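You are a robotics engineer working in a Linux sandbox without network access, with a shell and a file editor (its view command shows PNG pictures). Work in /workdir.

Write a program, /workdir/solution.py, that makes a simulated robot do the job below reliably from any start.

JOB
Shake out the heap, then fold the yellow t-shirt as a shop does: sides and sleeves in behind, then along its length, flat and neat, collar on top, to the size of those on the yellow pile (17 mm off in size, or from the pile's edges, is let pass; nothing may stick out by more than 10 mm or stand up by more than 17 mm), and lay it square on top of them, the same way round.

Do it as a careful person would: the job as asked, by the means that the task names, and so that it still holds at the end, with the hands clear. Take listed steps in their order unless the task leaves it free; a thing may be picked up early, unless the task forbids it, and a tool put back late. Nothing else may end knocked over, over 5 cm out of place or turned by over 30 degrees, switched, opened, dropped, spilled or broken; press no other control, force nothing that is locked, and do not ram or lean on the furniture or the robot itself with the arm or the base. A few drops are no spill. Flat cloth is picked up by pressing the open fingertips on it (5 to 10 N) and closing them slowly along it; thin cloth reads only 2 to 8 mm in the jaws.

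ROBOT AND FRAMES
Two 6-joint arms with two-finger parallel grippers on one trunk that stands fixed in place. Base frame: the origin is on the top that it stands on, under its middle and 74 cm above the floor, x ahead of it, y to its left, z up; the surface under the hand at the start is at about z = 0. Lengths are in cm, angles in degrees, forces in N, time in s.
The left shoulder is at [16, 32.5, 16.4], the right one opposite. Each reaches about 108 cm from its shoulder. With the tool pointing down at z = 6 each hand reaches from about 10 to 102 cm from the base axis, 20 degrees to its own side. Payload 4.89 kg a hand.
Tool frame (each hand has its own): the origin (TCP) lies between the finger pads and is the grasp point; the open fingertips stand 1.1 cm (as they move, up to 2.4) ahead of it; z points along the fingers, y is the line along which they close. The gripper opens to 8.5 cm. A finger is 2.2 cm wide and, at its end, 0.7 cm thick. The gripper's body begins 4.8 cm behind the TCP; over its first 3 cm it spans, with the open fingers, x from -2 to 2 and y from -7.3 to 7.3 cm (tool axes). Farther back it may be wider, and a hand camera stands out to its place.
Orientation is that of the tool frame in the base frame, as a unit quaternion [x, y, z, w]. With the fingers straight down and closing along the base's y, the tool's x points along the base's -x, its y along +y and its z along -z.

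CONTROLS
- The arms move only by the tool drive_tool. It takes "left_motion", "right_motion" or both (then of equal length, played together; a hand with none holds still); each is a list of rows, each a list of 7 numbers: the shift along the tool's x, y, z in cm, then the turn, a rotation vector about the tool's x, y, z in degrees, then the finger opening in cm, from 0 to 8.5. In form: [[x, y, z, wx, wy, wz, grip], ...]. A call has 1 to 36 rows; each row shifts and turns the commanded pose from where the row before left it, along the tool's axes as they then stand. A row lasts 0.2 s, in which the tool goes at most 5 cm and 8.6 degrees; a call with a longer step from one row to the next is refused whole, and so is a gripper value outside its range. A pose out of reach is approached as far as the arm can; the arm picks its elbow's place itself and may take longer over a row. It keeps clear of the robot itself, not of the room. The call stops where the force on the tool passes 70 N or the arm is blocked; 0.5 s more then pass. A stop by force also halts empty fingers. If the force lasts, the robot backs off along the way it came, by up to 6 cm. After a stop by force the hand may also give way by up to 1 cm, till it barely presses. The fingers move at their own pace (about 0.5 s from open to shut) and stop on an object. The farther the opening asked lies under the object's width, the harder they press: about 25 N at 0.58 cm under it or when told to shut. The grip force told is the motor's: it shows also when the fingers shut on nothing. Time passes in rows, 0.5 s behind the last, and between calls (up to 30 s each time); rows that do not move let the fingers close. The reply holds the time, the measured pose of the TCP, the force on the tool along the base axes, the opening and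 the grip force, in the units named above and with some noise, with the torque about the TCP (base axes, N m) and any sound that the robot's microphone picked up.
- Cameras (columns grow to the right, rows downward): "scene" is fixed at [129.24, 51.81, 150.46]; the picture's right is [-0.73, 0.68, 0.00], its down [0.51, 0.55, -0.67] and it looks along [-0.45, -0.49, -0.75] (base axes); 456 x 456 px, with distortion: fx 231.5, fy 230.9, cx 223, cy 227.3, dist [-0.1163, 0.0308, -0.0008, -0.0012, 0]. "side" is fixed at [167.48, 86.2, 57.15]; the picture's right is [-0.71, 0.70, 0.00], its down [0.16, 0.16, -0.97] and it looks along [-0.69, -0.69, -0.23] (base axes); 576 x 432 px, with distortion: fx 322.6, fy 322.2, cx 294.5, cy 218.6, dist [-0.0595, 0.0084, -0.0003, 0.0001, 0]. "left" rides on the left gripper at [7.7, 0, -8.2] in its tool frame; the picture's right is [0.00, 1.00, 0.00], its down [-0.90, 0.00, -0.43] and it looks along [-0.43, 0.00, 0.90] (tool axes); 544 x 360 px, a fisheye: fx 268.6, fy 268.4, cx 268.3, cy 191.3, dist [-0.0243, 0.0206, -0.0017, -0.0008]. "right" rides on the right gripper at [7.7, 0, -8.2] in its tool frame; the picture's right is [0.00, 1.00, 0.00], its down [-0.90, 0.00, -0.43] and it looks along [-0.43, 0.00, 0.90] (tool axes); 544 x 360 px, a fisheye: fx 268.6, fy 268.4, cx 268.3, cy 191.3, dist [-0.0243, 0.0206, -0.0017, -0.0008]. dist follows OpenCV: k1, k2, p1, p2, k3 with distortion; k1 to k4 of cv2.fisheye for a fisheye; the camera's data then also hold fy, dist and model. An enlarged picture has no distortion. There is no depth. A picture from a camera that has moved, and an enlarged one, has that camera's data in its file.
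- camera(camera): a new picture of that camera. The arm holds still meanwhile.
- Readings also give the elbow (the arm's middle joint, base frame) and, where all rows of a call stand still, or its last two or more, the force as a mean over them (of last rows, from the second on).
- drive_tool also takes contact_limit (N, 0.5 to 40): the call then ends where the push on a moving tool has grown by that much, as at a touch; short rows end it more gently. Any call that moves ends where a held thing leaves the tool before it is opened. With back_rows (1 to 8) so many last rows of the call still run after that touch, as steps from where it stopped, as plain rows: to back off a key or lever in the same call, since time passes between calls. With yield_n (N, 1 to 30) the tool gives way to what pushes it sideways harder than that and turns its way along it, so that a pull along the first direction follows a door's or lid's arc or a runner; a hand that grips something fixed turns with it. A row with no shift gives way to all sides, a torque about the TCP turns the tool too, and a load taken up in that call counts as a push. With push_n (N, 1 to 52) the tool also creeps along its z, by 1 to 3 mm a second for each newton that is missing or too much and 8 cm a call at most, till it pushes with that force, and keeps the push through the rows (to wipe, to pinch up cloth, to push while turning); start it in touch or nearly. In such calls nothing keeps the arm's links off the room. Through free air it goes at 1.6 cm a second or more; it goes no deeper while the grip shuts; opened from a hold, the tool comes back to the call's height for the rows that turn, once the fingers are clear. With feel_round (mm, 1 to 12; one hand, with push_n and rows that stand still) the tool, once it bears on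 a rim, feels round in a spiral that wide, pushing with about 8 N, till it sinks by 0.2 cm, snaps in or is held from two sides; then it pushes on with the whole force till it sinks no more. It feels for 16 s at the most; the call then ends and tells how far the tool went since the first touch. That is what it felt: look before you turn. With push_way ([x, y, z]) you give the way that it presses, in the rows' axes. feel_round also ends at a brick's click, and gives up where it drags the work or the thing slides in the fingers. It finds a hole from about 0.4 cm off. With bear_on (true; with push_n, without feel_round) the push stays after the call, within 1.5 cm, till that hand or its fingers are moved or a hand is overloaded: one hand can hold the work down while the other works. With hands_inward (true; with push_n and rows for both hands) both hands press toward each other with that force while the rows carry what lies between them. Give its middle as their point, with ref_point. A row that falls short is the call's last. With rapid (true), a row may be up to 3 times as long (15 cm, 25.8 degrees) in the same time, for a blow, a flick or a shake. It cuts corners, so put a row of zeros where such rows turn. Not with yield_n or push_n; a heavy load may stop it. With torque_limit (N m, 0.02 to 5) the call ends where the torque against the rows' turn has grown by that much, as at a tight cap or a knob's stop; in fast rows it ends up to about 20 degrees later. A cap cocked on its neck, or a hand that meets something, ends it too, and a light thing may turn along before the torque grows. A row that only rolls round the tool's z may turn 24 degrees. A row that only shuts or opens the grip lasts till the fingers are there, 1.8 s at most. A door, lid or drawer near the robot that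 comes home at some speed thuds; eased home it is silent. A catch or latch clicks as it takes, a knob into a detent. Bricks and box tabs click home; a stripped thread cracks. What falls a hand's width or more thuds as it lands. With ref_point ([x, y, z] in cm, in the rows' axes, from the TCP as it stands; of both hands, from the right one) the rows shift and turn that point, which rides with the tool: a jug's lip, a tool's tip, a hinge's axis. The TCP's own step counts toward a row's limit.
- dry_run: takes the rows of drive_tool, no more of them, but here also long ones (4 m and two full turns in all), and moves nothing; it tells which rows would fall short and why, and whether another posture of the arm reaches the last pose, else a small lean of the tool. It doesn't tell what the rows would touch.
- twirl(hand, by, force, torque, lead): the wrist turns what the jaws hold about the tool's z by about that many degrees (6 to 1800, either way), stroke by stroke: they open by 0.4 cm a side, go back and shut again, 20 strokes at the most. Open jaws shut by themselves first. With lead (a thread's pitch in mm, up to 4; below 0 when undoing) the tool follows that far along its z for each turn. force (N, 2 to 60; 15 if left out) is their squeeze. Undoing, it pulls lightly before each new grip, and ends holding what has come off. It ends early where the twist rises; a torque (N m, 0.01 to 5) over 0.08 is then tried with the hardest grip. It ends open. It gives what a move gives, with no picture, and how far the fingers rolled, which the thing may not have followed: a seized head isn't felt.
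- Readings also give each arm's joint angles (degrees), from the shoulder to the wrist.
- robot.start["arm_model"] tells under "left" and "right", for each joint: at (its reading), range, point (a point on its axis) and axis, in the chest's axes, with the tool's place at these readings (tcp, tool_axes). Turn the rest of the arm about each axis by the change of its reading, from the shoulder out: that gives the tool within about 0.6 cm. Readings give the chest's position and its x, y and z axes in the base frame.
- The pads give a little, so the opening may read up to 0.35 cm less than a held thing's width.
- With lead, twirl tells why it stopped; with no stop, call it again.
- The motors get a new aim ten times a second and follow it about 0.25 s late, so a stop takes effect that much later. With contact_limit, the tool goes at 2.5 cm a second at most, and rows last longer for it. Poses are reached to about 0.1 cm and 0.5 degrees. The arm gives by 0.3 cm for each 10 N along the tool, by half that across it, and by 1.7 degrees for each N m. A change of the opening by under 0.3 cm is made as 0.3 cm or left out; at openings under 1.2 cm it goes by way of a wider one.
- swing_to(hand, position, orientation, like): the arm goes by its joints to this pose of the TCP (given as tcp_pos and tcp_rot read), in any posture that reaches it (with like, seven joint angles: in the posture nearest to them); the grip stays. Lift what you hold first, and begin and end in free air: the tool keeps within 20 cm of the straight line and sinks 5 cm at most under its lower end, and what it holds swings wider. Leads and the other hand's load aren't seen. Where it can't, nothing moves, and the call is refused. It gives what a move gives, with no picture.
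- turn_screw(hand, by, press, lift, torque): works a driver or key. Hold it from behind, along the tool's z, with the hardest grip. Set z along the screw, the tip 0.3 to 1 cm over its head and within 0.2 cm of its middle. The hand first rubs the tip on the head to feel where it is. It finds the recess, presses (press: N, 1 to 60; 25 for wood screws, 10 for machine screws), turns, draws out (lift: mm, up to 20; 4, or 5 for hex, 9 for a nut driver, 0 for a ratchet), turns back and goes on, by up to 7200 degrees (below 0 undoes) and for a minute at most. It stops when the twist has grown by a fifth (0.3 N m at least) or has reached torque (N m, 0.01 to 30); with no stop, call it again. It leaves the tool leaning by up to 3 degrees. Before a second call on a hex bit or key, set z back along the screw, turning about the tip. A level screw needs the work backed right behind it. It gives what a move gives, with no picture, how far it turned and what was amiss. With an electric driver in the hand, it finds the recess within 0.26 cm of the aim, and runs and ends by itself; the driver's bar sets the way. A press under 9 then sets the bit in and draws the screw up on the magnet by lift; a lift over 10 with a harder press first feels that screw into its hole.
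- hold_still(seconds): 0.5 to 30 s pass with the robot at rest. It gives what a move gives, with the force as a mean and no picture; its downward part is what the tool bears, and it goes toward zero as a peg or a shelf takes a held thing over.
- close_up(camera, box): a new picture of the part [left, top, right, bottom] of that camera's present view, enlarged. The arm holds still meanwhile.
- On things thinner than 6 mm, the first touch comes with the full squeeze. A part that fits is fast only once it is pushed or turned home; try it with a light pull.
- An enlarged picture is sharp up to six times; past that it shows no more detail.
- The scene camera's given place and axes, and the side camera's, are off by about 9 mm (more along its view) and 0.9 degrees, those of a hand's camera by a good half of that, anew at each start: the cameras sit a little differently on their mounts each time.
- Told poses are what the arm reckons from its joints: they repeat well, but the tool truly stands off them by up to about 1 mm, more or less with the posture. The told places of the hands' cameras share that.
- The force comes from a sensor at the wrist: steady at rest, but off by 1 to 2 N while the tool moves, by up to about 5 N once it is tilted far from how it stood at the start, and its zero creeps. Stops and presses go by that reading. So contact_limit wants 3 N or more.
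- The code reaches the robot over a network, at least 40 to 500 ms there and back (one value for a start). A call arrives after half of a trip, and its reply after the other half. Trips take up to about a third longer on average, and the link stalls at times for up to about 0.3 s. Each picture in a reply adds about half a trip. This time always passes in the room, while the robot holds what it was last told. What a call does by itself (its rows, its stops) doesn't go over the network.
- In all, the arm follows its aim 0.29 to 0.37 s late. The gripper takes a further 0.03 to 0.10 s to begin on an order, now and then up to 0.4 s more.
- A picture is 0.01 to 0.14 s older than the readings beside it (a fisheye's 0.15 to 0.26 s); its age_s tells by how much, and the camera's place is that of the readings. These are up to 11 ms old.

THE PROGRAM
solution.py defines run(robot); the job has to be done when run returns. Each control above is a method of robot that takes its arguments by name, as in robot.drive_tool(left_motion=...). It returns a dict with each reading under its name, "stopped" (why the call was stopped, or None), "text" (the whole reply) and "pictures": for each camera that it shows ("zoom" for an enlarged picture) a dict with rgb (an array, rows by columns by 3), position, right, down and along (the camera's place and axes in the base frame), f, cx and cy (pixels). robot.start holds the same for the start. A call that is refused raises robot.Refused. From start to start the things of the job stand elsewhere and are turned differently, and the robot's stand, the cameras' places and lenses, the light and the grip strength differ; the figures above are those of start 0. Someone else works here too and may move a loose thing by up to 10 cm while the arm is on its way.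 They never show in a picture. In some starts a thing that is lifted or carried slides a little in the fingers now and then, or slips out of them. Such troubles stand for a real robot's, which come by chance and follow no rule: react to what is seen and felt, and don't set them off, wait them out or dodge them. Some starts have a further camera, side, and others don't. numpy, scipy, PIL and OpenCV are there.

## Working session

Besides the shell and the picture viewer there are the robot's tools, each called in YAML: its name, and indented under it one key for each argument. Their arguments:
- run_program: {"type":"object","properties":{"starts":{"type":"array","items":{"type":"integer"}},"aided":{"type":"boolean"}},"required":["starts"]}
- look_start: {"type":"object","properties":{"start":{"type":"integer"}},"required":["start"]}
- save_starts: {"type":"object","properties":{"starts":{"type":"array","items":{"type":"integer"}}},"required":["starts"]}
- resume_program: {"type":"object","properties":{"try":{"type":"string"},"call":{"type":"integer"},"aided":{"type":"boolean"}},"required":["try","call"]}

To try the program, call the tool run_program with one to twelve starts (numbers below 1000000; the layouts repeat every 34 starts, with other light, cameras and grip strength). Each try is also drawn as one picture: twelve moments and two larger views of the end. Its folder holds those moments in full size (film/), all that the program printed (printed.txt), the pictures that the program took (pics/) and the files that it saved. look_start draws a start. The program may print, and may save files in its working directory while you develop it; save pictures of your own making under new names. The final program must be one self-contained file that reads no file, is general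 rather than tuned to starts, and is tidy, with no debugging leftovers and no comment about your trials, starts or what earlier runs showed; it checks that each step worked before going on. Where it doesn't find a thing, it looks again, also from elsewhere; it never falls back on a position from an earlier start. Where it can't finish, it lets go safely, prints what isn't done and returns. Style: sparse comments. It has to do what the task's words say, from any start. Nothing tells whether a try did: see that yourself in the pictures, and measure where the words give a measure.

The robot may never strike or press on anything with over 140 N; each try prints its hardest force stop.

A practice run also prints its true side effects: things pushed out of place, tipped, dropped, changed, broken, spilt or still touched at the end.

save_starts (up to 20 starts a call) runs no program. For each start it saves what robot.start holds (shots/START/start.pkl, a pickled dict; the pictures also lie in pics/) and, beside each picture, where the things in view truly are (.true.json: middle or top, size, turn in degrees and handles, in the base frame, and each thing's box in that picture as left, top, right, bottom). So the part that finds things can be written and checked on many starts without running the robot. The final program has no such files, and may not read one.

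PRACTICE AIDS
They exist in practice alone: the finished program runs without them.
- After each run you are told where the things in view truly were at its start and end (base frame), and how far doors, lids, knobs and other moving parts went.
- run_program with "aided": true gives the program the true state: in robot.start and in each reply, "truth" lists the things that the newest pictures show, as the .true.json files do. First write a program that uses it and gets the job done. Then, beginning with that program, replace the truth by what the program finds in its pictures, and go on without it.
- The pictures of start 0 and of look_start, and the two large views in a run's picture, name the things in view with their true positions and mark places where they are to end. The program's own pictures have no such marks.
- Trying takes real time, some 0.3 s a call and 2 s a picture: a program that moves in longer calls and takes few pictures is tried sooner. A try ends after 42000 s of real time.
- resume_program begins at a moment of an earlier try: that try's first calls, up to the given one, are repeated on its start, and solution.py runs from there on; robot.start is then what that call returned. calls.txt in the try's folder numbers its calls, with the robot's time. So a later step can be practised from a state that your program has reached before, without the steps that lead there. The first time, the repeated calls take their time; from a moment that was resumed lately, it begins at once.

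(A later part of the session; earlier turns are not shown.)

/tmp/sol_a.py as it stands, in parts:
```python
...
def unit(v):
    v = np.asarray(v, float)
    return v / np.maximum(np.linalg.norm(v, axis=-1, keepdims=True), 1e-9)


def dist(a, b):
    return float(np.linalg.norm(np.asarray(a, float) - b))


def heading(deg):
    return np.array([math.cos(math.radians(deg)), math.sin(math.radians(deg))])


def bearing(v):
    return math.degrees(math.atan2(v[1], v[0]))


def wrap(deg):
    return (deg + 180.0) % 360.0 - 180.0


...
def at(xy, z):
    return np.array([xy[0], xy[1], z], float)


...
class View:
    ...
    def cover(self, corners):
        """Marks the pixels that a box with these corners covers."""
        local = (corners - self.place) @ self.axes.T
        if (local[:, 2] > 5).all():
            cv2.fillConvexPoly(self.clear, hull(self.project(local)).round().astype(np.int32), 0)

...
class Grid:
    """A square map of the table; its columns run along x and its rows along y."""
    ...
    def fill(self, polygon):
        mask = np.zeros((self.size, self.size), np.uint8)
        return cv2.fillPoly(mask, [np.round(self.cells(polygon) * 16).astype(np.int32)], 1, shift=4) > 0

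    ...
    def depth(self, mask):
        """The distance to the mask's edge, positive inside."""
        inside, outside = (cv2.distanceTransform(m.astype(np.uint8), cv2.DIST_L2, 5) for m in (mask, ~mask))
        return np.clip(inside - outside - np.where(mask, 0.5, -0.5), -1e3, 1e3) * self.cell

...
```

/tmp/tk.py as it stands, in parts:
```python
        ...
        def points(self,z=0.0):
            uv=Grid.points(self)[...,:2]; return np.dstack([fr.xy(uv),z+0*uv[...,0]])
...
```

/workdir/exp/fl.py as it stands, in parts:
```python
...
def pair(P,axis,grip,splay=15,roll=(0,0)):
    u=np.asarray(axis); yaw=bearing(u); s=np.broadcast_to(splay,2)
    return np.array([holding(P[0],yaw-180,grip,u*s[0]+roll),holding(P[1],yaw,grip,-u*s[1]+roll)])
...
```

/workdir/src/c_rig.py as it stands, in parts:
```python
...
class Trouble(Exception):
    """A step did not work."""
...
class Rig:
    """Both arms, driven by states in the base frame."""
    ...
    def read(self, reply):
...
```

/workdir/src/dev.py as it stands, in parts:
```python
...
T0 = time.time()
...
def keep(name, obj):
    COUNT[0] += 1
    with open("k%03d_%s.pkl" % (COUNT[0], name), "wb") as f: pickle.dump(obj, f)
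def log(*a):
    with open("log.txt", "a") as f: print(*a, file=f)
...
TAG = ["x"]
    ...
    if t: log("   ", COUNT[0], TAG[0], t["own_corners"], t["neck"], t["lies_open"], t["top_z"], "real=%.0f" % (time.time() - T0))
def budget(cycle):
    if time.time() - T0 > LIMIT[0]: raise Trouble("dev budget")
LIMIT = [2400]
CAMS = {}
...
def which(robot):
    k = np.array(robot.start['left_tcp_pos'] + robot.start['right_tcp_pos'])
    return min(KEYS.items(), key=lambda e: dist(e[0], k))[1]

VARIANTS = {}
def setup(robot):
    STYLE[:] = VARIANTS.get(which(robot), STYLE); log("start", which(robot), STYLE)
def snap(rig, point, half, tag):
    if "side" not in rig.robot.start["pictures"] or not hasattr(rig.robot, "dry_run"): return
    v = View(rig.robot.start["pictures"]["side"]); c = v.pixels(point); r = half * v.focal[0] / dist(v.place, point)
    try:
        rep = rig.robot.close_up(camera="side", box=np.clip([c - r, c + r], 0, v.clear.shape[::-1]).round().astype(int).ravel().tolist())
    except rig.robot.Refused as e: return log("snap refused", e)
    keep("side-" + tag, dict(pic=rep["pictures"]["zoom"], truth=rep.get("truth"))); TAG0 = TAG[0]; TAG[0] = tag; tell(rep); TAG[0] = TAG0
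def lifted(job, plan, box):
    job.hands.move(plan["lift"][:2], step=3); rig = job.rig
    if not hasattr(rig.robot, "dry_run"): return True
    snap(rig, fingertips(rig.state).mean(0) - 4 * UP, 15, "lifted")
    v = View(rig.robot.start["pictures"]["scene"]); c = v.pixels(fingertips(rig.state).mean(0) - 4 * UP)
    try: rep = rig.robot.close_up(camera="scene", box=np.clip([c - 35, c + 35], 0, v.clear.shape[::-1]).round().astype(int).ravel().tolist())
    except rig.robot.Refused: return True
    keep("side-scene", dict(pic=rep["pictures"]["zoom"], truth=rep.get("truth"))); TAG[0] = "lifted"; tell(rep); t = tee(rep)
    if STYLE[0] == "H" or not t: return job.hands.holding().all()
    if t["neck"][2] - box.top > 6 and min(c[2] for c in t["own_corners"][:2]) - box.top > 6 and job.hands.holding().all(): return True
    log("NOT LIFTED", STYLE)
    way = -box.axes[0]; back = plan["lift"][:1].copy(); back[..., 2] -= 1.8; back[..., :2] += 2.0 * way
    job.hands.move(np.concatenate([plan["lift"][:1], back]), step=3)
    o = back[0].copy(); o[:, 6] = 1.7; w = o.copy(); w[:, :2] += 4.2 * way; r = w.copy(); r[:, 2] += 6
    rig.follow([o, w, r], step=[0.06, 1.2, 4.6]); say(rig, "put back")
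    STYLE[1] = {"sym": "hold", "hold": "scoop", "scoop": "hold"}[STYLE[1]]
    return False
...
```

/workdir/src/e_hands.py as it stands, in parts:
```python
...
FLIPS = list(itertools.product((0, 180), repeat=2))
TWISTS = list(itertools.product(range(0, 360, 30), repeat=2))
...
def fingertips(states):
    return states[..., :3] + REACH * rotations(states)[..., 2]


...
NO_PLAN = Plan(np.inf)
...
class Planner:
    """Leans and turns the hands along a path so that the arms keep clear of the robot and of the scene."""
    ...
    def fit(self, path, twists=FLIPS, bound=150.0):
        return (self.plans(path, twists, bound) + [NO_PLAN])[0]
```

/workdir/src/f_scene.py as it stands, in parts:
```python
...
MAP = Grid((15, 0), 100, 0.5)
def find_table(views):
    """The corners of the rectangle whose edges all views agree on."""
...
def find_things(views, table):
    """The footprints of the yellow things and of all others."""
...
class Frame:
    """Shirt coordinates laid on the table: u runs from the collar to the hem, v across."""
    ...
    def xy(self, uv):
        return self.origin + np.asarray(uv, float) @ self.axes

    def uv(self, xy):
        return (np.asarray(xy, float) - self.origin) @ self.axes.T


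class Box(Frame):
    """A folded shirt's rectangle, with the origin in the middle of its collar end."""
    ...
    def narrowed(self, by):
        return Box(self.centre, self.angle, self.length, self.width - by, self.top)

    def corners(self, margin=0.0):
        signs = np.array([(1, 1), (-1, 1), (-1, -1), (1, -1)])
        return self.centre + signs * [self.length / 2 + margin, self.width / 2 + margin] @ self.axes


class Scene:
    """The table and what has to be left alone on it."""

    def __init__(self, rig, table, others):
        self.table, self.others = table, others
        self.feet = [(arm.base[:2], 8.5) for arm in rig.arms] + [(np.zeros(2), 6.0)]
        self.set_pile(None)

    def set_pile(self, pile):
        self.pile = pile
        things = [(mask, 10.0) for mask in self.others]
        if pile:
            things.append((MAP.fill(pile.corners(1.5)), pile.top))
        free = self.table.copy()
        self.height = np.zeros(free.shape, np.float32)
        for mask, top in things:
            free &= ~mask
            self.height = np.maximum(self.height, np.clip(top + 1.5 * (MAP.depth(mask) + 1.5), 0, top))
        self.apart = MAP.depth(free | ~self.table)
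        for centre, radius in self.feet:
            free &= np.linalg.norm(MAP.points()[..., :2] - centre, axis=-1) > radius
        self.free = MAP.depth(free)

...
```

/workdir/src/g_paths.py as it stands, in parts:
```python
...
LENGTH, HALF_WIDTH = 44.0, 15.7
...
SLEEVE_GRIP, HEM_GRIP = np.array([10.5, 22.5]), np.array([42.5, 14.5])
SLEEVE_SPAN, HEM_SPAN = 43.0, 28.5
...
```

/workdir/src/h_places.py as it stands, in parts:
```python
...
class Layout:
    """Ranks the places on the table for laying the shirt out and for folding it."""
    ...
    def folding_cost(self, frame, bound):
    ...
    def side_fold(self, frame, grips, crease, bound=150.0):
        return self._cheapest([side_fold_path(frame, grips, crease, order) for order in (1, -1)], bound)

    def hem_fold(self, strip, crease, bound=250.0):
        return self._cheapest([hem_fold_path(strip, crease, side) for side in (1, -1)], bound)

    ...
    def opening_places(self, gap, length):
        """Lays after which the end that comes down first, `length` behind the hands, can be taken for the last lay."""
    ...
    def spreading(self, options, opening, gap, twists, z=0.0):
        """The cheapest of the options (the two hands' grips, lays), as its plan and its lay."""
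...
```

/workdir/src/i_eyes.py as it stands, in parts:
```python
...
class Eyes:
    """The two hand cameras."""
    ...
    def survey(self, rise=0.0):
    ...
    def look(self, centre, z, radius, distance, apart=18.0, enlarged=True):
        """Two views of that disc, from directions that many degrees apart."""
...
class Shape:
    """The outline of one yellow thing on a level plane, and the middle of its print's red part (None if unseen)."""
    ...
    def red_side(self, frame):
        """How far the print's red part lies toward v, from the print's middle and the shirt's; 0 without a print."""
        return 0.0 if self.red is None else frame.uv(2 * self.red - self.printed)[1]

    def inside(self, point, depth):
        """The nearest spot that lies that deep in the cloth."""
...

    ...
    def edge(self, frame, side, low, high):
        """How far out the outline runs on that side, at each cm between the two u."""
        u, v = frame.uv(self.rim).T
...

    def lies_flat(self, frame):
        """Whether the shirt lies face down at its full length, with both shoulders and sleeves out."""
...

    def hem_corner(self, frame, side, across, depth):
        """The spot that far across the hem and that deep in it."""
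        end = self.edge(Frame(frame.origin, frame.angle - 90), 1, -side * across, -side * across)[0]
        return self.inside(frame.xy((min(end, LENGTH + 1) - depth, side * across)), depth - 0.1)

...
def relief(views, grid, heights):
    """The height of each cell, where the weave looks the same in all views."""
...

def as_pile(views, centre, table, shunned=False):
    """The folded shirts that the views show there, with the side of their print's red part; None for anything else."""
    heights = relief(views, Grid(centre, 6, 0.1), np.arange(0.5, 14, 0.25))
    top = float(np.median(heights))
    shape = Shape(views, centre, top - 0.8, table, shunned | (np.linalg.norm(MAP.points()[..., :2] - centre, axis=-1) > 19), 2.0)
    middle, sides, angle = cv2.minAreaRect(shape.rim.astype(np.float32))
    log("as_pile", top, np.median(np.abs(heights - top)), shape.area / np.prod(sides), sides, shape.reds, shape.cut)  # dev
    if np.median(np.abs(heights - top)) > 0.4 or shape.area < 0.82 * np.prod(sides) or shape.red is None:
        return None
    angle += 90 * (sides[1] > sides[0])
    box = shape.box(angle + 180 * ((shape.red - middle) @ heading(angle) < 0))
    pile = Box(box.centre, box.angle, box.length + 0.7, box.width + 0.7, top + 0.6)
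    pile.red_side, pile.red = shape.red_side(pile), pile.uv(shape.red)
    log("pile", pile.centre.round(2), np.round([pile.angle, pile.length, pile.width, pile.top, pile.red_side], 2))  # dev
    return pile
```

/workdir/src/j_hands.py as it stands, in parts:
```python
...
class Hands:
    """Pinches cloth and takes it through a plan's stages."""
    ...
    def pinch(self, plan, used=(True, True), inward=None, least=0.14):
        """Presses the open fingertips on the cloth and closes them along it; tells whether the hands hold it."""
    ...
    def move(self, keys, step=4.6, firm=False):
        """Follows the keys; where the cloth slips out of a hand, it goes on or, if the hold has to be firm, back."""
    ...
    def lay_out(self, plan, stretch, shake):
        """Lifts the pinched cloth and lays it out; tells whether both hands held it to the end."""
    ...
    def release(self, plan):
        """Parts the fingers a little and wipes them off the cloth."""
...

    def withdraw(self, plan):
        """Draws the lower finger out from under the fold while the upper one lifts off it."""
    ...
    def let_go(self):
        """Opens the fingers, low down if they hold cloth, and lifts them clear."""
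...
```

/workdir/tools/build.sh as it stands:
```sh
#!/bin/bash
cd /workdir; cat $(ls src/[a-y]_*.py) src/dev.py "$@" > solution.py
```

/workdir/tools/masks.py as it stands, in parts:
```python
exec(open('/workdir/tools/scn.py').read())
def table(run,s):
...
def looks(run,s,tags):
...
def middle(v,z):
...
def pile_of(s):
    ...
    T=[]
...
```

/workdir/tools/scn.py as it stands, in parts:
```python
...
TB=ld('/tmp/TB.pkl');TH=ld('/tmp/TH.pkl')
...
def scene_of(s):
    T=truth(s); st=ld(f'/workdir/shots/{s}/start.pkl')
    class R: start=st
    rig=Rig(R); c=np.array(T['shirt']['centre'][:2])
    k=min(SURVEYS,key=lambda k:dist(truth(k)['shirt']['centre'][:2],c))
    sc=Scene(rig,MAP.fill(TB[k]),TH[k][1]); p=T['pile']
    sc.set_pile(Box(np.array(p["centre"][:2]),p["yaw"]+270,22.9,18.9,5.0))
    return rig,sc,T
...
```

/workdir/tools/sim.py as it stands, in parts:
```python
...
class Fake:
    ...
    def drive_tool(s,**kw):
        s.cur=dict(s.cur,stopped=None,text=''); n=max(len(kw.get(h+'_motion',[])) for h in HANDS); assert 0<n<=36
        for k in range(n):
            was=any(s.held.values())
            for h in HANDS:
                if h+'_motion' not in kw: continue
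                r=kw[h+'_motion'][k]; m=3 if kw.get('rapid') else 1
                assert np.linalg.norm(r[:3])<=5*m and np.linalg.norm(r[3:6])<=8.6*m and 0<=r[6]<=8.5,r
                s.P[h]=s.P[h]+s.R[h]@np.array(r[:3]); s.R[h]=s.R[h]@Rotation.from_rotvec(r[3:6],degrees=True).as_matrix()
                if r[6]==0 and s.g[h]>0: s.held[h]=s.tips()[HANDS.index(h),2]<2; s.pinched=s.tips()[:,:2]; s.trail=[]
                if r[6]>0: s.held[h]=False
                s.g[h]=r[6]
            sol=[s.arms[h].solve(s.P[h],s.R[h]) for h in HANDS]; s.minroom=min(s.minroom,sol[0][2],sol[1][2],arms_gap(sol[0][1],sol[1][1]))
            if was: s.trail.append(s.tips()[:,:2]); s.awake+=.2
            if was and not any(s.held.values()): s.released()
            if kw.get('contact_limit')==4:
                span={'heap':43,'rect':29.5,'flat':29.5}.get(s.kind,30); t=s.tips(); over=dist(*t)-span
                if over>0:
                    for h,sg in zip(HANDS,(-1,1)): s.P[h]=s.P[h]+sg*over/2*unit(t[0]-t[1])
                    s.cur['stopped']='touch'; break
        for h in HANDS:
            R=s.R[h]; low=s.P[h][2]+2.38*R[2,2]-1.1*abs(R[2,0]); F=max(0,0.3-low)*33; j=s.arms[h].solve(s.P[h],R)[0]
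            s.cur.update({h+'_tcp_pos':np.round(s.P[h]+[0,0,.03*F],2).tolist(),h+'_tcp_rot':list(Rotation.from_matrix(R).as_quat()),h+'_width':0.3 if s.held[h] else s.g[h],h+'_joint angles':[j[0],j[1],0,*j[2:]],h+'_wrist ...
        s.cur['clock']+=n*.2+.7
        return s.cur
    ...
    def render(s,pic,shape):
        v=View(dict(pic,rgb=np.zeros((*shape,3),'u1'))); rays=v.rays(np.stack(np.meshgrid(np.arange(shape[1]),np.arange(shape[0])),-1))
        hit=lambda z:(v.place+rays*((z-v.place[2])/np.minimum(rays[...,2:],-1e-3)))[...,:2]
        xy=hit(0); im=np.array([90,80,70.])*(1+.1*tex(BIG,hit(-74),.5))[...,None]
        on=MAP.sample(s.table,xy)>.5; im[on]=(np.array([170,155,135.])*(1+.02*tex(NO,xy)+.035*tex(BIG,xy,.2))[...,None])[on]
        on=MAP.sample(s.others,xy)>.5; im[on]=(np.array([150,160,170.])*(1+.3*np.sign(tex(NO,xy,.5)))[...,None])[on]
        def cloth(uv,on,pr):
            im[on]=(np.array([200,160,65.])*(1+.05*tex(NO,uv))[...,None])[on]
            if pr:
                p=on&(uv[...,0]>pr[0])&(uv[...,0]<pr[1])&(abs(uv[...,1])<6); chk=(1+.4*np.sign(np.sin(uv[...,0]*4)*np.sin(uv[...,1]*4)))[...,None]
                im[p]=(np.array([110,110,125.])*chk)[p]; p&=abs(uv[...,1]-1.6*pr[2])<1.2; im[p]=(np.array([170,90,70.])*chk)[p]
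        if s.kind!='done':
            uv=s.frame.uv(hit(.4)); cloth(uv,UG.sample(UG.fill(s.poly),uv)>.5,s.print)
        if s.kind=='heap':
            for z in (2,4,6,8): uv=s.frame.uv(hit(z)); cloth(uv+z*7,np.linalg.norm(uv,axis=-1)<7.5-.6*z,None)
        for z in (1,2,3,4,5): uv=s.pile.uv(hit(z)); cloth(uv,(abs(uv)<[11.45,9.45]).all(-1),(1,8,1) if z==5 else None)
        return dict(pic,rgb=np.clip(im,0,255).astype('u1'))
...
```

```bash
cd /workdir; cat > src/k_job.py <<'EOF'


# ---------------------------------------------------------------- the job

STEPS = ["finding the shirt and the pile", "shaking the shirt out", "folding it", "laying it neatly on the pile"]


class Job:
    def __init__(self, robot):
        self.rig = Rig(robot)
        self.eyes, self.hands = Eyes(self.rig), Hands(self.rig)
        self.done = 0

    def find(self):
        """Surveys the table, and tells the pile from the heap."""
        for rise in (0, 5, -4):
            TAG[0] = "survey"  # dev
            try:
                views = self.eyes.survey(rise)
                table = MAP.fill(find_table(views))
                self.eyes.table = MAP.depth(table)
                yellow, others = find_things(views, table)
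                yellow.sort(key=lambda mask: -mask.sum())
                centres = [MAP.points()[mask][:, :2].mean(0) for mask in yellow]
                log("yellow", [(c.round(1).tolist(), m.sum() / 4) for c, m in zip(centres, yellow)], "others", [(MAP.points()[m][:, :2].mean(0).round().tolist(), m.sum() / 4) for m in others])  # dev
                for k, centre in enumerate(centres if len(centres) > 1 else []):
                    pile = as_pile(self.look_at_pile(centre, 5.0), centre, self.eyes.table)
                    if pile:
                        self.scene = Scene(self.rig, table, others, pile)
                        self.layout = Layout(Planner(self.rig, self.scene))
                        self.place, self.radius = centres[k == 0], 22.0
                        return
            except Trouble as trouble:
                print("Looking again:", trouble)
        raise Trouble("the heap and the yellow pile were not both found")

    def look_at_pile(self, centre, z):
        TAG[0] = "pile" if z == 5 else "final"  # dev
        return self.eyes.look(centre, z, 19.0, 38.0, 28.0)

    def follow_pile(self, shunned):
        """Measures the pile anew, which may have been moved."""
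        old = self.scene.pile
        centre = old.centre
        for _ in range(3):
            views = self.look_at_pile(centre, 5.0)
            pile = as_pile(views, centre, self.eyes.table, shunned)
            if pile and abs(wrap(pile.angle - old.angle)) < 60 and max(abs(pile.length - old.length), abs(pile.width - old.width)) < 1.2:
                self.scene.set_pile(pile)
                if dist(pile.centre, old.centre) > 2:
                    self.layout = Layout(self.layout.planner)
                return
            centre = pile_shape(views, centre, old.top - 1.4, self.eyes.table, shunned).centre
        if dist(centre, old.centre) > 1.5:
            raise Trouble("the pile is no longer as it was")

    def see_shirt(self):
        """The shirt's outline, looked for farther around where it isn't wholly in view."""
        TAG[0] = "shirt"  # dev
        pile, shape = self.scene.pile, None
        for wider in (0, 8, 20):
            radius = self.radius + wider
            views = self.eyes.look(self.place, 0.5, radius, min(60.0, 15 + 1.25 * radius), enlarged=wider < 20)
            for view in views:
                view.cover(np.array([at(corner, z) for corner in pile.corners(1.2) for z in (0.0, pile.top)]))
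            try:
                shape = Shape(views, self.place, 0.5, self.eyes.table, np.any([~self.scene.table, *self.scene.others], axis=0))
            except Trouble:
                continue
            self.place = shape.centre
            log("shape", shape.centre.round(1), "area", round(shape.area), "cut", round(shape.cut, 3), "red", shape.reds)  # dev
            if shape.cut < 0.02 or wider:
                return shape
        if shape is None:
            raise Trouble("the shirt is not to be seen")
        return shape

    def spread(self):
        """Hangs the shirt by its tips, then by its hem, till it lies flat and face down; gives its outline and frame."""
        shunned, hem_lays, smooth = [], 0, False
        for _ in range(12):
            budget()  # dev
            shape, plan, ready = self.see_shirt(), NO_PLAN, False
            frame, miss = shape.hem(reach=10)
            log("hem", frame.origin.round(1), round(frame.angle, 1), "miss", round(miss, 2), "red side", shape.red_side(frame))  # dev
            if miss < 0.6:
                frame = shape.hem(reach=20, angles=[frame.angle])[0]
                face = -1 if shape.red_side(frame) * self.scene.pile.red_side > 0 else 1
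                ready = shape.lies_flat(frame) and self.layout.folding_cost(frame, 300) < 300
                if not (ready and smooth) and hem_lays < shape.hem_lays_worth(frame):
                    plan, lay = self.by_the_hem(shape, frame, face)
            by_hem = plan is not NO_PLAN
            if ready and not by_hem:
                return shape, frame
            if not by_hem:
                plan, lay = self.by_the_tips(shape, shunned)
            hem_lays, smooth = hem_lays + 1 if by_hem else 0, False
            log("plan", "hem" if by_hem else "tips", round(plan.cost, 1), plan.twists, "lay", lay.end.round(), round(bearing(lay.way)), lay.side, "pinch", plan["pinch"].round(1).tolist())  # dev
            if self.hands.pinch(plan):
                self.place, self.radius = lay.end - (20 if by_hem else 13) * lay.way, 31.0
                held = self.hands.lay_out(plan, 3.8 if by_hem else 9.0, hem_lays != 1)
                smooth = held and by_hem and face > 0
                shunned = fingertips(plan["lay"][-1])[:, :2] if held and not by_hem else []
            else:
                shunned = [] if by_hem or len(shunned) else fingertips(plan["pinch"][0])[:, :2]
        raise Trouble("the shirt does not come to lie flat")

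    def by_the_hem(self, shape, frame, face):
        corners = [shape.hem_corner(frame, side, HALF_WIDTH - 1.5, 1.1) for side in (1, -1)]
        options = [(corners[::side], self.layout.folding[side * face]) for side in (1, -1)]
        return self.layout.spreading(options, 2.7, HEM_SPAN, FLIPS)

    def by_the_tips(self, shape, shunned):
        """Plans to hang the shirt by the two tips of its outline that lie farthest apart, but for the shunned pair."""
        pairs = sorted(itertools.combinations(shape.corners(), 2), key=lambda pair: -dist(pair[0][0], pair[1][0]) - 4 * (pair[0][1] + pair[1][1]))
        lays = self.layout.opening_places(SLEEVE_SPAN, 32)
        for (a, _), (b, _) in pairs[:15]:
            if not all(any(dist(tip, spot) < 6 for spot in shunned) for tip in (a, b)):
                tips = [shape.inside(tip, 1.3) for tip in (a, b)]
                plan, lay = self.layout.spreading([(tips[::order], lays) for order in (1, -1)], 3.0, SLEEVE_SPAN, TWISTS)
                if lay:
                    return plan, lay
        raise Trouble("no two tips of the shirt are within reach")

    def fold_sides(self, shape, frame):
        """Folds one side in, then the other; gives the strip's rectangle."""
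        half, halves = self.scene.pile.width / 2, [HALF_WIDTH, HALF_WIDTH]
        for k, side in enumerate((1, -1)):
            for attempt in range(4):
                u, v = frame.uv(shape.rim).T
                out = side * v - half
                needed = [out[u < 22].max(initial=0) > 2.2, out[u > 30].max(initial=0) > 2.2]
                log("side", side, "frame", frame.origin.round(1), round(frame.angle, 1), "edge", shape.edge(frame, side, 2, 40)[::2].round(1), needed)  # dev
                if not any(needed):
                    break
                if attempt == 3:
                    raise Trouble("a side of the shirt stays out")
                self.place, self.radius = frame.xy((LENGTH / 2, 0)), 28.0
                self.fold_side(shape, frame, side, half - 0.25, needed)
                shape = self.see_shirt()
                fits = [shape.hem([*halves[:k], reach, *halves[k + 1:]], angles=[frame.angle]) for reach in (half, HALF_WIDTH)]
                frame, miss = min(fits, key=lambda fit: fit[1])
                log("refit", [round(fit[1], 2) for fit in fits])  # dev
                if miss > 1.0:
                    raise Trouble("the shirt has lost its shape")
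            halves[k] = half
            frame = shape.squared(frame, [1, -1][:k + 1], half)
        strip = shape.box(frame.angle)
        log("strip", strip.origin.round(1), np.round([strip.angle, strip.length, strip.width, shape.jut(strip)], 1), (shape.edge(frame, 1, 4, 42) + shape.edge(frame, -1, 4, 42))[::2].round(1))  # dev
        if abs(strip.width - 2 * half) > 1.9 or abs(strip.length - LENGTH) > 3:
            raise Trouble("the sides are not folded to size")
        return strip

    def fold_side(self, shape, frame, side, crease, needed):
        u, v = frame.uv(shape.rim).T
        k = np.argmax(np.where(u < 22, side * v - 0.45 * u, -np.inf))
        tip = np.array([u[k], v[k]])
        sleeve = frame.uv(shape.inside(frame.xy(tip + 1.5 * unit([14, side * 15] - tip)), 1.1))
        hem = np.array([LENGTH - 1.6, side * (np.median(shape.edge(frame, side, LENGTH - 4, LENGTH - 2)) - 1.1)])
        grips = np.where(np.array(needed)[:, None], [sleeve, hem], np.array([SLEEVE_GRIP, HEM_GRIP]) * [1, side])
        plan = self.layout.side_fold(frame, grips, side * crease, 250)
        if plan is NO_PLAN:
            raise Trouble("a side of the shirt is out of reach")
        has_hem = frame.uv(plan["pinch"][0, :, :2])[:, 0] > 25
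        log("fold", grips.round(1).tolist(), round(plan.cost, 1), plan["pinch"].round(1).tolist(), plan["fold"][-1].round(1).tolist())  # dev
        if self.hands.pinch(plan, np.where(has_hem, needed[1], needed[0])):
            self.hands.move(plan["fold"], step=3.5)
            self.hands.release(plan)

    def see_folded(self, box):
        """The folded shirt's rectangle, which keeps its direction unless the shirt has been turned."""
        self.place, self.radius = box.centre, box.length / 2 + 7
        shape = self.see_shirt()
        turned = shape.box(box.angle)
        box = turned if turned.length > 27 or abs(turned.angle - box.angle) > 7 else shape.box(box.angle, exact=True)
        log("box", box.origin.round(1), np.round([box.angle, box.length, box.width, shape.jut(box), turned.angle], 1))  # dev
        return box

    @staticmethod
    def within_reach(plan_for, box):
        """A plan for the folded shirt, with the hands farther in from its sides if need be."""
        for narrower in (0.0, 1.0, -0.8, 2.5, 4.0):
            plan = plan_for(box.narrowed(narrower))
            if plan is not NO_PLAN:
                return plan
        raise Trouble("the folded shirt is out of reach")

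    def fold_hem(self, box):
        """Folds the strip's hem up to its collar; gives the folded shirt's rectangle."""
        pile = self.scene.pile
        for _ in range(3):
            plan = self.within_reach(lambda strip: self.layout.hem_fold(strip, max(pile.length, strip.length / 2)), box)
            log("hem fold", round(plan.cost, 1), plan["pinch"].round(1).tolist(), plan["fold"][-1].round(1).tolist())  # dev
            if self.hands.pinch(plan):
                self.hands.move(plan["fold"], step=4)
                self.hands.release(plan)
                snap(self.rig, at(box.xy((11, 0)), 2), 17, "hemfold")  # dev
                box = Box(box.xy((11.5, 0)), box.angle, 26, box.width)
            box = self.see_folded(box)
            if box.length < LENGTH - 3:
                break
        if max(abs(box.length - pile.length), abs(box.width - pile.width)) > 1.9:
            raise Trouble("the shirt is not folded to size")
        return box

    def stack(self, box):
        """Lifts the folded shirt and lays it on the pile."""
        self.follow_pile(MAP.fill(box.corners(1.5)))
        for least in (0.55, 0.45, 0.15):
            plan = self.within_reach(self.layout.placing, box)
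            log("stack", box.origin.round(1), np.round([box.angle, box.length, box.width], 1), round(plan.cost, 1), plan["pinch"].round(1).tolist(), plan["lay"][-1].round(1).tolist())  # dev
            if self.hands.pinch(plan, inward=-box.axes[0], least=least):
                self.hands.move(np.concatenate([plan["lift"], plan["lay"]]), step=3.2, firm=True)
                snap(self.rig, at(self.scene.pile.centre, 7), 17, "laid")  # dev
                self.hands.withdraw(plan)
                return
            box = self.see_folded(box)
        raise Trouble("the folded shirt cannot be picked up")

    def see_top(self):
        pile = self.scene.pile
        return Top(self.look_at_pile(pile.centre, pile.top + 2), pile, self.eyes.table)

    def clear_pile(self):
        """Takes the shirt off the pile if it lies there."""
        for _ in range(3):
            budget()  # dev
            top, lay = self.see_top(), None
            if top.covered < 0.3:
                return
            for tips in top.grips():
                lays = self.layout.opening_places(dist(*tips), 38)
                plan, lay = self.layout.spreading([(tips[::order], lays) for order in (1, -1)], 3.0, dist(*tips), TWISTS, top.pile.top + 0.5)
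                if lay:
                    break
            if lay and self.hands.pinch(plan):
                self.place = lay.end - 15 * lay.way
                self.hands.lay_out(plan, 0.0, True)
        raise Trouble("the shirt cannot be taken off the pile")

    def attempt(self):
        self.done = 1
        shape, frame = self.spread()
        self.done = 2
        box = self.fold_hem(self.fold_sides(shape, frame))
        self.done = 3
        self.stack(box)
        top = self.see_top()
        snap(self.rig, at(self.scene.pile.centre, 7), 17, "end")  # dev
        keep("pilebox", vars(self.scene.pile))  # dev
        if not top.neat():
            raise Trouble("the shirt does not lie neatly on the pile")

    def do(self):
        self.find()
        for left in (3, 2, 1, 0):
            try:
                return self.attempt()
            except Trouble as trouble:
                log("AGAIN", trouble)  # dev
                if not left:
                    raise
                print("Beginning again:", trouble)
                self.hands.let_go()
                self.radius = 31.0
                self.clear_pile()


def run(robot):
    setup(robot)  # dev
    job = Job(robot)
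    try:
        job.do()
    except Budget:  # dev
        log("BUDGET")  # dev
    except (Trouble, robot.Refused) as trouble:
        log("TROUBLE", trouble)  # dev
        print(f"Stopped: {trouble}. Not done: {', '.join(STEPS[job.done:])}.")
        job.hands.let_go()
EOF
python - <<'EOF'
def sub(f,a,b,n=1):
    s=open(f).read(); assert s.count(a)>=1,(f,a); open(f,'w').write(s.replace(a,b,n))
f='src/f_scene.py'
sub(f,'def __init__(self, rig, table, others):','def __init__(self, rig, table, others, pile):')
sub(f,'self.set_pile(None)','self.set_pile(pile)')
sub(f,'''        things = [(mask, 10.0) for mask in self.others]
        if pile:
            things.append((MAP.fill(pile.corners(1.5)), pile.top))
''','''        things = [(mask, 10.0) for mask in self.others] + [(MAP.fill(pile.corners(1.5)), pile.top)]
''')
sub(f,'''    def corners(self, margin=0.0):''','''    def outside(self, xy):
        """How far these spots lie beyond its edges."""
        return (np.abs((xy - self.centre) @ self.axes.T) - [self.length / 2, self.width / 2]).max(-1)

    def corners(self, margin=0.0):''')
f='src/i_eyes.py'
sub(f,'''    def hem_corner(self''','''    def hem_lays_worth(self, frame):
        """How often in a row it is worth laying the shirt out by this hem."""
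        u, v = frame.uv(self.rim).T
        log("   armpits", [u[side * v > HALF_WIDTH + 1.5].max(initial=0).round(1) for side in (1, -1)])  # dev
        return 0 if u[np.abs(v) > HALF_WIDTH + 1.5].max(initial=0) > 30 else 4 if u.min() < 2.2 else 2

    def squared(self, frame, sides, half):
        """The frame that runs along the folded edges."""
        offsets = np.mean([side * (self.edge(frame, side, 6, 41) - half) for side in sides], axis=0)
        slope, offset = np.polyfit(np.arange(6, 42), offsets, 1)
        return Frame(frame.xy((0, offset)), frame.angle + math.degrees(slope))

    def jut(self, box):
        return box.outside(self.rim).max()

    def hem_corner(self''')
sub(f,'''def as_pile(views''','''def pile_shape(views, centre, z, table, shunned=False):
    return Shape(views, centre, z, table, shunned | (np.linalg.norm(MAP.points()[..., :2] - centre, axis=-1) > 19), 2.0)


def as_pile(views''')
sub(f,'''Shape(views, centre, top - 0.8, table, shunned | (np.linalg.norm(MAP.points()[..., :2] - centre, axis=-1) > 19), 2.0)
    middle''','''pile_shape(views, centre, top - 0.8, table, shunned)
    middle''')
open(f,'a').write('''

class Top:
    """What lies on top of the pile."""

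    def __init__(self, views, pile, table):
        grid = Grid(pile.centre, 14, 0.1)
        self.pile, self.shape = pile, pile_shape(views, pile.centre, pile.top + 0.6, table)
        spots = grid.points()[::5, ::5, :2]
        inner = pile.outside(spots) < -2.5
        heights = ndimage.median_filter(relief(views, grid, np.arange(2, 16, 0.25))[::5, ::5], 3)[inner] - pile.top
        self.raised = spots[inner][heights > 0.3]
        self.covered, self.peak = (heights > 0.3).mean(), np.percentile(heights, 99)

    def neat(self):
        """Whether a shirt covers the pile flatly, within its edges and with the print where theirs is."""
        shift = np.inf if self.shape.red is None else np.abs(self.pile.uv(self.shape.red) - self.pile.red).max()
        log("top covered %.2f peak %.2f jut %.2f" % (self.covered, self.peak, self.shape.jut(self.pile)), "print", None if self.shape.red is None else (self.pile.uv(self.shape.red) - self.pile.red).round(2), self.shape.reds)  # dev
        return self.covered > 0.85 and self.peak < 4.5 and self.shape.jut(self.pile) < 2.2 and shift < 2.2

    def grips(self):
        """Pairs of spots far apart on what lies there."""
        reaches = [self.raised @ heading(self.pile.angle + turn) for turn in (40, -40, 90, 0)]
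        return [self.raised[[reach.argmin(), reach.argmax()]] for reach in reaches if np.ptp(reach) > 11]
''')
s=open('src/dev.py').read()
s=s[:s.index('def lifted')]
s=s.replace('''def budget(cycle):
    if time.time() - T0 > LIMIT[0]: raise Trouble("dev budget")''','''class Budget(Exception): pass
def budget():
    if time.time() - T0 > LIMIT[0]: raise Budget()''').replace('''    STYLE[:] = VARIANTS.get(which(robot), STYLE); log("start", which(robot), STYLE)''','''    log("start", which(robot))''').replace('LIMIT = [2400]','LIMIT = [3000]')
open('src/dev.py','w').write(s)
sub('tools/scn.py','''    sc=Scene(rig,MAP.fill(TB[k]),TH[k][1]); p=T['pile']
    sc.set_pile(Box(np.array(p["centre"][:2]),p["yaw"]+270,22.9,18.9,5.0))''','''    p=T['pile']; sc=Scene(rig,MAP.fill(TB[k]),TH[k][1],Box(np.array(p["centre"][:2]),p["yaw"]+270,22.9,18.9,5.0))''')
sub('tools/sim.py','''        for z in (1,2,3,4,5): uv=s.pile.uv(hit(z)); cloth(uv,(abs(uv)<[11.45,9.45]).all(-1),(1,8,1) if z==5 else None)''','''        top=7 if s.kind=='done' else 5
        for z in range(1,top+1): uv=s.pile.uv(hit(z)); cloth(uv,(abs(uv)<[11.45,9.45]).all(-1),(1,8,1) if z==top else None)''')
EOF
tools/build.sh; export OMP_NUM_THREADS=1; (timeout 500 python tools/sim.py 2 > /tmp/s2.txt 2>&1 &) ; timeout 500 python tools/sim.py 0 2>&1 | cut -c1-220; sleep 5; cut -c1-220 /tmp/s2.txt | tail -22
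```

```text
Traceback (most recent call last):
  File "/workdir/tools/sim.py", line 104, in <module>
    try: G['run'](f)
         ~~~~~~~~^^^
  File "/workdir/solution.py", line 1753, in run
    job.do()
    ~~~~~~^^
  File "/workdir/solution.py", line 1738, in do
    return self.attempt()
           ~~~~~~~~~~~~^^
  File "/workdir/solution.py", line 1727, in attempt
    self.stack(box)
    ~~~~~~~~~~^^^^^
  File "/workdir/solution.py", line 1692, in stack
    if self.hands.pinch(plan, inward=-box.axes[0], least=least):
       ~~~~~~~~~~~~~~~~^^^^^^^^^^^^^^^^^^^^^^^^^^^^^^^^^^^^^^^^
  File "/workdir/solution.py", line 1394, in pinch
    self.let_go()
    ~~~~~~~~~~~^^
  File "/workdir/solution.py", line 1480, in let_go
    rig.follow([opened, [changed(state, z=max(state[2], 14)) for state in opened]], step=[0.11, 4.6])
    ~~~~~~~~~~^^^^^^^^^^^^^^^^^^^^^^^^^^^^^^^^^^^^^^^^^^^^^^^^^^^^^^^^^^^^^^^^^^^^^^^^^^^^^^^^^^^^^^^
  File "/workdir/solution.py", line 252, in follow
    return self.play(densify(np.concatenate([self.state[None], keys]), step, turn), **options)
           ~~~~~~~~~^^^^^^^^^^^^^^^^^^^^^^^^^^^^^^^^^^^^^^^^^^^^^^^^^^^^^^^^^^^^^^^^^^^^^^^^^^
  File "/workdir/solution.py", line 245, in play
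    self.read(self.robot.drive_tool(**{k: m[first:first + 36].tolist() for k, m in motion.items()}, **options))
              ~~~~~~~~~~~~~~~~~~~~~^^^^^^^^^^^^^^^^^^^^^^^^^^^^^^^^^^^^^^^^^^^^^^^^^^^^^^^^^^^^^^^^^^^^^^^^^^^
  File "/workdir/tools/sim.py", line 49, in drive_tool
    if was and not any(s.held.values()): s.released()
                                         ~~~~~~~~~~^^
  File "/workdir/tools/sim.py", line 61, in released
    L,R=s.trail[-1]; mid=(L+R)/2; way=unit(perp(L-R)); way*=np.sign(way@(mid-np.mean(s.trail[-6],0)))
                                                                                     ~~~~~~~^^^^
IndexError: list index out of range
== start 0
start 0
calibration 3052 2669 1607 0.0003 [ 0.   -0.01  0.01  0.01  0.   -0.   -0.01 -0.    0.01  0.   -0.   -0.  ]
table 255.09206753522437 [[5.0, -61.0], [90.0, 24.0], [34.0, 81.0], [-51.0, -5.0]]
yellow [([32.8, 39.3], np.float64(492.75)), ([12.2, 17.7], np.float64(194.25))] others [([-28.0, -2.0], np.float64(751.75))]
as_pile 4.9905091263353825 0.0030151947867125273 0.9960583133874468 (19.289369583129883, 23.227615356445312) [([37.3, 36.0], np.float64(21.8))] 0.0
pile [33.23 38.67] [309.03  23.9   19.91   5.59   3.1 ]
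layout {1: (np.float64(10.069290946086042), 6.0, 0.0), -1: (np.float64(3.573388563099714), 6.0, 0.0)} {1: [([54.0, 12.0], 30, np.float64(26.5)), ([49.0, 7.0], 30, np.float64(32.6)), ([59.0, 17.0], 30, np.float64(35.7)), 
shape [11.5 17.9] area 212 cut 0.0 red []
hem [-27.5  18.7] 8.6 miss 1.57 red side 0.0
plan tips 23.2 (180, 90) lay [38. 12.] 60 1 pinch [[[9.4, 9.1, 2.4, 256.0, 0.0, 0.0, 0.0], [14.8, 26.5, 2.3, 346.0, 38.8, -9.7, 0.0]]]
gap 42.1
   FAKE -> rect [43.2 20.4] -120.0 face 1
shape [29.8 -2.8] area 1112 cut 0.0 red [([33.8, 7.3], np.float64(15.6))]
hem [43.4 20.3] 239.8 miss 0.17 red side -3.2622560983850692
   tucked 6.0 top 11.1 reach 22.2 -22.1
   armpits [np.float64(17.7), np.float64(17.8)]
plan hem 31.0 (0, 0) lay [54. 12.] 30 1 pinch [[[34.4, -24.0, 2.5, -210.0, 17.3, -10.0, 0.0], [9.8, -9.8, 2.5, -30.0, 17.3, -10.0, 0.0]]]
gap 28.6
   FAKE -> flat [18.3 -9.3] 30.0 face 1.0
shape [37.4  1.7] area 1453 cut 0.0 red []
hem [18.3 -9.2] 29.9 miss 0.04 red side 0.0
   tucked 0.1 top 0.0 reach 23.8 -23.7
side 1 frame [18.3 -9.3] 30.0 edge [ 9.2 12.7 16.6 20.9 23.8 23.1 22.1 20.9 20.  15.6 15.7 15.6 15.7 15.6
 15.6 15.7 15.7 15.7 15.7 15.7] [np.True_, np.True_]
fold [[10.7, 22.4], [42.4, 14.6]] 3.2 [[[16.3, 15.5, 2.5, 30.0, -13.0, -7.5, 0.0], [47.8, 24.5, 2.4, 390.0, 8.7, 5.0, 0.0]]] [[29.0, -6.1, 3.8, 30.0, 1.3, -22.3, 0.0], [52.4, 16.0, 3.6, 390.0, 19.3, -23.5, 0.0]]
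   FAKE -> fold1 [18.3 -9.3] 30.0 face 1.0
shape [39.3 -1.5] area 1143 cut 0.0 red []
refit [np.float32(0.12), np.float32(0.91)]
side 1 frame [18.5 -9.8] 30.7 edge [ 9.6 10.1 10.1 10.1 10.  10.  10.  10.   9.9  9.9  9.9  9.9  9.8  9.9
  9.8  9.8  9.8  9.8  9.7  9.7] [np.False_, np.False_]
side -1 frame [18.4 -9.7] 30.0 edge [ 8.8 12.3 16.2 20.1 23.3 22.6 21.8 20.6 19.9 15.3 15.3 15.3 15.3 15.3
 15.3 15.3 15.3 15.3 15.3 15.3] [np.True_, np.True_]
fold [[10.9, -21.8], [42.4, -14.2]] 0.4 [[[62.3, -0.8, 2.4, -150.0, 8.7, 5.0, 0.0], [38.8, -23.1, 2.4, 30.0, -8.7, -5.0, 0.0]]] [[57.8, 7.0, 3.6, -150.0, -6.4, 31.0, 0.0], [26.7, -2.2, 3.6, 30.0, -23.7, 21.0, 0.0]]
   FAKE -> fold2 [18.3 -9.3] 30.0 face 1.0
shape [37.7  1.7] area 845 cut 0.0 red []
refit [np.float32(0.13), np.float32(1.56)]
side -1 frame [18.4 -9.5] 30.2 edge [9.  9.7 9.6 9.6 9.6 9.7 9.7 9.7 9.6 9.7 9.7 9.7 9.7 9.7 9.7 9.7 9.7 9.7
 9.7 9.7] [np.False_, np.False_]
strip [18.4 -9.4] [30.  44.  19.4  0. ] [19.5 19.4 19.4 19.4 19.4 19.5 19.4 19.4 19.5 19.4 19.4 19.5 19.5 19.4
 19.4 19.4 19.4 19.4 19.4 19.4]
hem fold 4.0 [[[51.5, 19.0, 2.4, -60.0, -5.0, 8.7, 0.0], [59.5, 5.1, 2.4, 120.0, 5.0, -8.7, 0.0]]] [[19.5, 0.2, 4.5, -60.0, -15.5, -3.2, 0.0], [27.6, -13.4, 4.6, 120.0, -3.7, -13.7, 0.0]]
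   FAKE -> fold3 [18.3 -9.3] 30.0 face 1.0
shape [28.3 -3.7] area 425 cut 0.0 red []
box [18.4 -9.4] [30.  22.4 19.4  0.  30. ]
as_pile 4.998937058262527 0.003086447133682668 0.9974955619283531 (19.246063232421875, 23.235919952392578) [([37.3, 36.1], np.float64(21.4))] 0.0
pile [33.29 38.74] [309.    23.92  19.88   5.6    3.12]
stack [18.4 -9.4] [30.  22.4 19.4] 13.4 [[[32.3, 7.9, 2.8, -60.0, 1.9, 12.7, 0.0], [40.3, -6.0, 2.8, 120.0, 11.9, -4.7, 0.0]]] [[32.3, 27.4, 9.8, 39.0, -1.5, -14.1, 0.0], [44.3, 35.8, 9.0, 219.0, 9.6, -43.7, 0.0]]
== end 0 fold3 clock 165 awake 32 minroom 3.1 cpu 64
shape [33.5 -9. ] area 1139 cut 0.0 red []
refit [np.float32(0.13), np.float32(1.56)]
side 1 frame [13.1  0.4] 344.7 edge [9.3 9.5 9.5 9.5 9.5 9.5 9.6 9.6 9.6 9.6 9.6 9.6 9.6 9.6 9.7 9.7 9.7 9.7
 9.7 9.7] [np.False_, np.False_]
side -1 frame [13. -0.] 345.0 edge [ 8.6 12.1 16.  20.2 23.2 22.6 21.7 20.5 19.6 15.2 15.2 15.2 15.2 15.2
 15.2 15.2 15.2 15.2 15.2 15.2] [np.True_, np.True_]
fold [[10.8, -21.8], [42.4, -14.1]] 3.6 [[[17.9, -23.9, 2.5, 165.0, 14.5, -3.9, 0.0], [50.3, -24.6, 2.4, 165.0, 4.8, -1.3, 0.0]]] [[23.1, -0.3, 3.5, 165.0, -1.9, 31.6, 0.0], [52.7, -16.3, 3.6, 165.0, 17.4, 26.4, 0.0]]
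   FAKE -> fold2 [13.2  0.4] -15.0 face 1.0
shape [34.6 -5.6] area 849 cut 0.0 red []
refit [np.float32(0.07), np.float32(0.94)]
side -1 frame [13.1  0.3] 344.7 edge [9.3 9.9 9.9 9.9 9.8 9.9 9.9 9.8 9.8 9.8 9.8 9.8 9.8 9.8 9.8 9.8 9.8 9.8
 9.7 9.7] [np.False_, np.False_]
strip [13.1  0.1] [3.45e+02 4.39e+01 1.95e+01 1.00e-01] [19.6 19.5 19.6 19.5 19.5 19.6 19.5 19.5 19.5 19.6 19.5 19.6 19.6 19.6
 19.6 19.5 19.5 19.5 19.5 19.5]
hem fold 2.2 [[[56.6, -3.2, 2.4, -105.0, 2.6, 9.7, 0.0], [52.4, -18.8, 2.4, 75.0, -2.6, -9.7, 0.0]]] [[20.1, 6.2, 4.3, -105.0, -29.0, 7.8, 0.0], [16.2, -9.1, 4.4, 75.0, -26.7, -3.2, 0.0]]
   FAKE -> fold3 [13.2  0.4] -15.0 face 1.0
shape [24.2 -2.8] area 426 cut 0.0 red []
box [13.1  0.1] [3.450e+02 2.240e+01 1.950e+01 1.000e-01 3.451e+02]
as_pile 4.999282051139744 0.004078983562067151 1.0183982537903202 (19.0, 22.999998092651367) [([28.7, -48.5], np.float64(19.0))] 0.0
pile [ 33.28 -47.13] [180.   23.7  19.7   5.6   3. ]
stack [13.1  0.1] [345.   22.4  19.5] 17.3 [[[35.2, 2.6, 2.8, -105.0, 10.3, 7.6, 0.0], [31.0, -13.0, 2.8, 75.0, 5.1, -11.7, 0.0]]] [[26.7, -38.8, 9.5, -90.0, 30.0, 20.0, 0.0], [26.3, -53.7, 9.3, 90.0, 20.0, 25.0, 0.0]]
== end 2 fold3 clock 168 awake 32 minroom 2.9 cpu 53
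```

```bash
cd /workdir; python - <<'EOF'
def sub(f,a,b,n=1):
    s=open(f).read(); assert s.count(a)>=1,(f,a); open(f,'w').write(s.replace(a,b,n))
sub('tools/sim.py',"h+'_width':0.3 if","h+'_width':(0.75 if s.kind=='fold3' else 0.3) if")
sub('tools/sim.py',"top=7 if s.kind=='done' else 5\n        for z in range(1,top+1): uv=s.pile.uv(hit(z)); cloth(uv,(abs(uv)<[11.45,9.45]).all(-1),(1,8,1) if z==top else None)","top=7 if s.kind=='done' else 4\n        for z in range(1,top+1): uv=s.pile.uv(hit(z+.4)); cloth(uv,(abs(uv)<[10.95,8.95]).all(-1),(1,8,1) if z==top else None)")
sub('tools/sim.py',"L,R=s.trail[-1]; mid","if len(s.trail)<9: return print('   (let go)')\n        L,R=s.trail[-1]; mid")
sub('tools/sim.py',"if r[6]>0: s.held[h]=False","if r[6]>0: s.held[h]=False")
EOF
export OMP_NUM_THREADS=1; (timeout 500 python tools/sim.py 2 > /tmp/s2.txt 2>&1 &) ; cat > /tmp/top.py <<'EOF'
import sys; ARGS=sys.argv[1:]; sys.argv=sys.argv[:1]
exec(open('/workdir/tools/masks.py').read())
run=ARGS[0]
for s in ARGS[1:]:
    tb=table(run,s); P=pile_of(s); pile=None
    for k,V,d in looks(run,s,['pile']):
        if dist(middle(V[0],5),P.centre)<12:
            c=pile.centre if pile else P.centre; pile=as_pile(V,c,tb)
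    for k,V,d in looks(run,s,['final']):
        t=[t for t in d['truth'] if t['name']=='yellow t-shirt'][0]
        print(s,k,'truth neck',P.uv(t['neck'][:2]).round(1),t['top_z'],end=' '); Top(V,pile,tb).neat()
EOF
python /tmp/top.py 014 17 14 2 29 10 4 7 | cut -c1-250; tail -8 /tmp/s2.txt | cut -c1-250
```

```text
as_pile 4.521510117687285 0.08856228273361921 0.9228152548730745 (22.26721954345703, 18.449981689453125) [([41.2, -46.3], np.float64(28.3))] 0.0
pile [ 44.59 -43.71] [197.07  22.8   18.84   5.12   3.49]
as_pile 4.449622575193644 0.06869251001626253 0.918269671599369 (22.346498489379883, 18.664615631103516) [([41.3, -46.0], np.float64(31.0))] 0.0
pile [ 44.4 -43.7] [197.48  22.71  18.98   5.05   3.22]
17 30 truth neck [3.7 3.8] 8.5 top covered 0.96 peak 3.39 jut 3.26 print [2.56 1.83] [([39.4, -48.5], np.float64(33.0))]
as_pile 4.5473804492503405 0.07808068487793207 0.9241581385688211 (22.113628387451172, 18.339744567871094) [([32.6, -52.9], np.float64(28.9))] 0.0
pile [ 35.46 -50.06] [204.23  22.62  18.69   5.15   3.42]
as_pile 4.451713856309652 0.06633516028523445 0.9199050691457941 (22.175159454345703, 18.479299545288086) [([32.3, -52.9], np.float64(29.0))] 0.0
pile [ 35.23 -49.99] [204.37  22.69  18.77   5.05   3.45]
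14 32 truth neck [ 2.1 -1.1] 8.7 top covered 1.00 peak 3.68 jut 0.47 print [0.06 0.04] [([32.3, -53.0], np.float64(40.2))]
14 40 truth neck [ 1.1 -0.7] 8.5 top covered 1.00 peak 3.69 jut 0.73 print [-0.85  0.53] [([33.3, -53.0], np.float64(48.0))]
as_pile 4.743558421032503 0.08247200842015445 0.9340468418940572 (18.0, 21.80000114440918) [([29.6, -48.6], np.float64(28.5))] 0.0
pile [ 33.24 -47.21] [180.62  22.38  18.11   5.34   3.31]
as_pile 4.4572593457996845 0.08930124714970589 0.9311269525331847 (21.999996185302734, 18.399993896484375) [([29.6, -48.2], np.float64(29.8))] 0.0
pile [ 33.18 -46.94] [181.39  22.61  18.52   5.06   3.13]
2 30 truth neck [ 1.7 -0.6] 8.8 top covered 0.99 peak 6.18 jut 2.03 print [-1.08  1.87] [([30.7, -50.1], np.float64(30.1))]
2 38 truth neck [ 0.7 -0.4] 8.8 top covered 0.98 peak 8.37 jut 2.05 print [-3.5   0.69] [([33.1, -48.8], np.float64(35.2))]
as_pile 4.536898843944073 0.06843281164765358 0.9194804600003255 (22.28530502319336, 18.351558685302734) [([39.9, -50.8], np.float64(28.0))] 0.0
pile [ 43.11 -48.05] [200.73  22.69  18.75   5.14   3.4 ]
as_pile 4.476196710951626 0.0941848224028945 0.9196319512898762 (22.230390548706055, 18.505386352539062) [([39.7, -50.6], np.float64(29.6))] 0.0
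pile [ 42.9  -47.95] [201.08  22.7   18.82   5.08   3.31]
29 34 truth neck [1.5 1.5] 10.4 top covered 1.00 peak 5.15 jut -0.09 print [ 0.45 -0.04] [([39.3, -50.8], np.float64(34.4))]
29 42 truth neck [1.  1.5] 8.5 top covered 0.99 peak 3.12 jut 0.93 print [-0.61 -0.65] [([40.1, -49.8], np.float64(32.5))]
as_pile 4.307811254635453 0.11785783991217613 0.926474325153856 (18.472454071044922, 22.243446350097656) [([45.7, 30.6], np.float64(30.8))] 0.0
pile [42.09 31.98] [317.72  22.77  18.85   4.91   3.47]
as_pile 4.223867456428707 0.12142802029848099 0.9250199325460756 (18.50257110595703, 22.23748207092285) [([46.3, 30.4], np.float64(30.0))] 0.0
pile [42.3  31.96] [318.18  22.68  18.87   4.82   3.47]
10 34 truth neck [6.2 7. ] 12.1 top covered 0.97 peak 9.27 jut 1.57 print None []
as_pile 4.202268773689866 0.12303991802036762 0.9270735704222899 (18.42116928100586, 22.312034606933594) [([38.5, 37.8], np.float64(30.4))] 0.0
pile [34.69 38.45] [331.2   22.65  18.88   4.8    3.26]
as_pile 4.437553262338042 0.09393065236508846 0.9202510979925421 (18.26030731201172, 22.161300659179688) [([38.9, 37.8], np.float64(27.6))] 0.0
pile [34.85 38.36] [330.45  22.56  18.39   5.04   3.4 ]
4 34 truth neck [18.8 -1.5] 8.5 top covered 0.91 peak 3.32 jut 3.80 print [-11.15  -4.2 ] [([27.1, 39.6], np.float64(37.4))]
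as_pile 4.311749437823892 0.0887771937996149 0.9182822333891741 (18.575895309448242, 22.41071128845215) [([44.7, 34.4], np.float64(30.8))] 0.0
pile [41.55 36.71] [303.88  22.84  18.9    4.91   3.42]
as_pile 4.228191513568163 0.0757203996181488 0.9214890216507039 (18.324724197387695, 22.74779510498047) [([44.9, 36.3], np.float64(31.4))] 0.0
pile [41.71 38.32] [305.33  23.12  18.58   4.83   3.38]
7 40 truth neck [-0.3  1.2] 8.4 top covered 1.00 peak 3.56 jut 1.21 print [-0.94 -0.87] [([43.7, 36.6], np.float64(37.8))]
```

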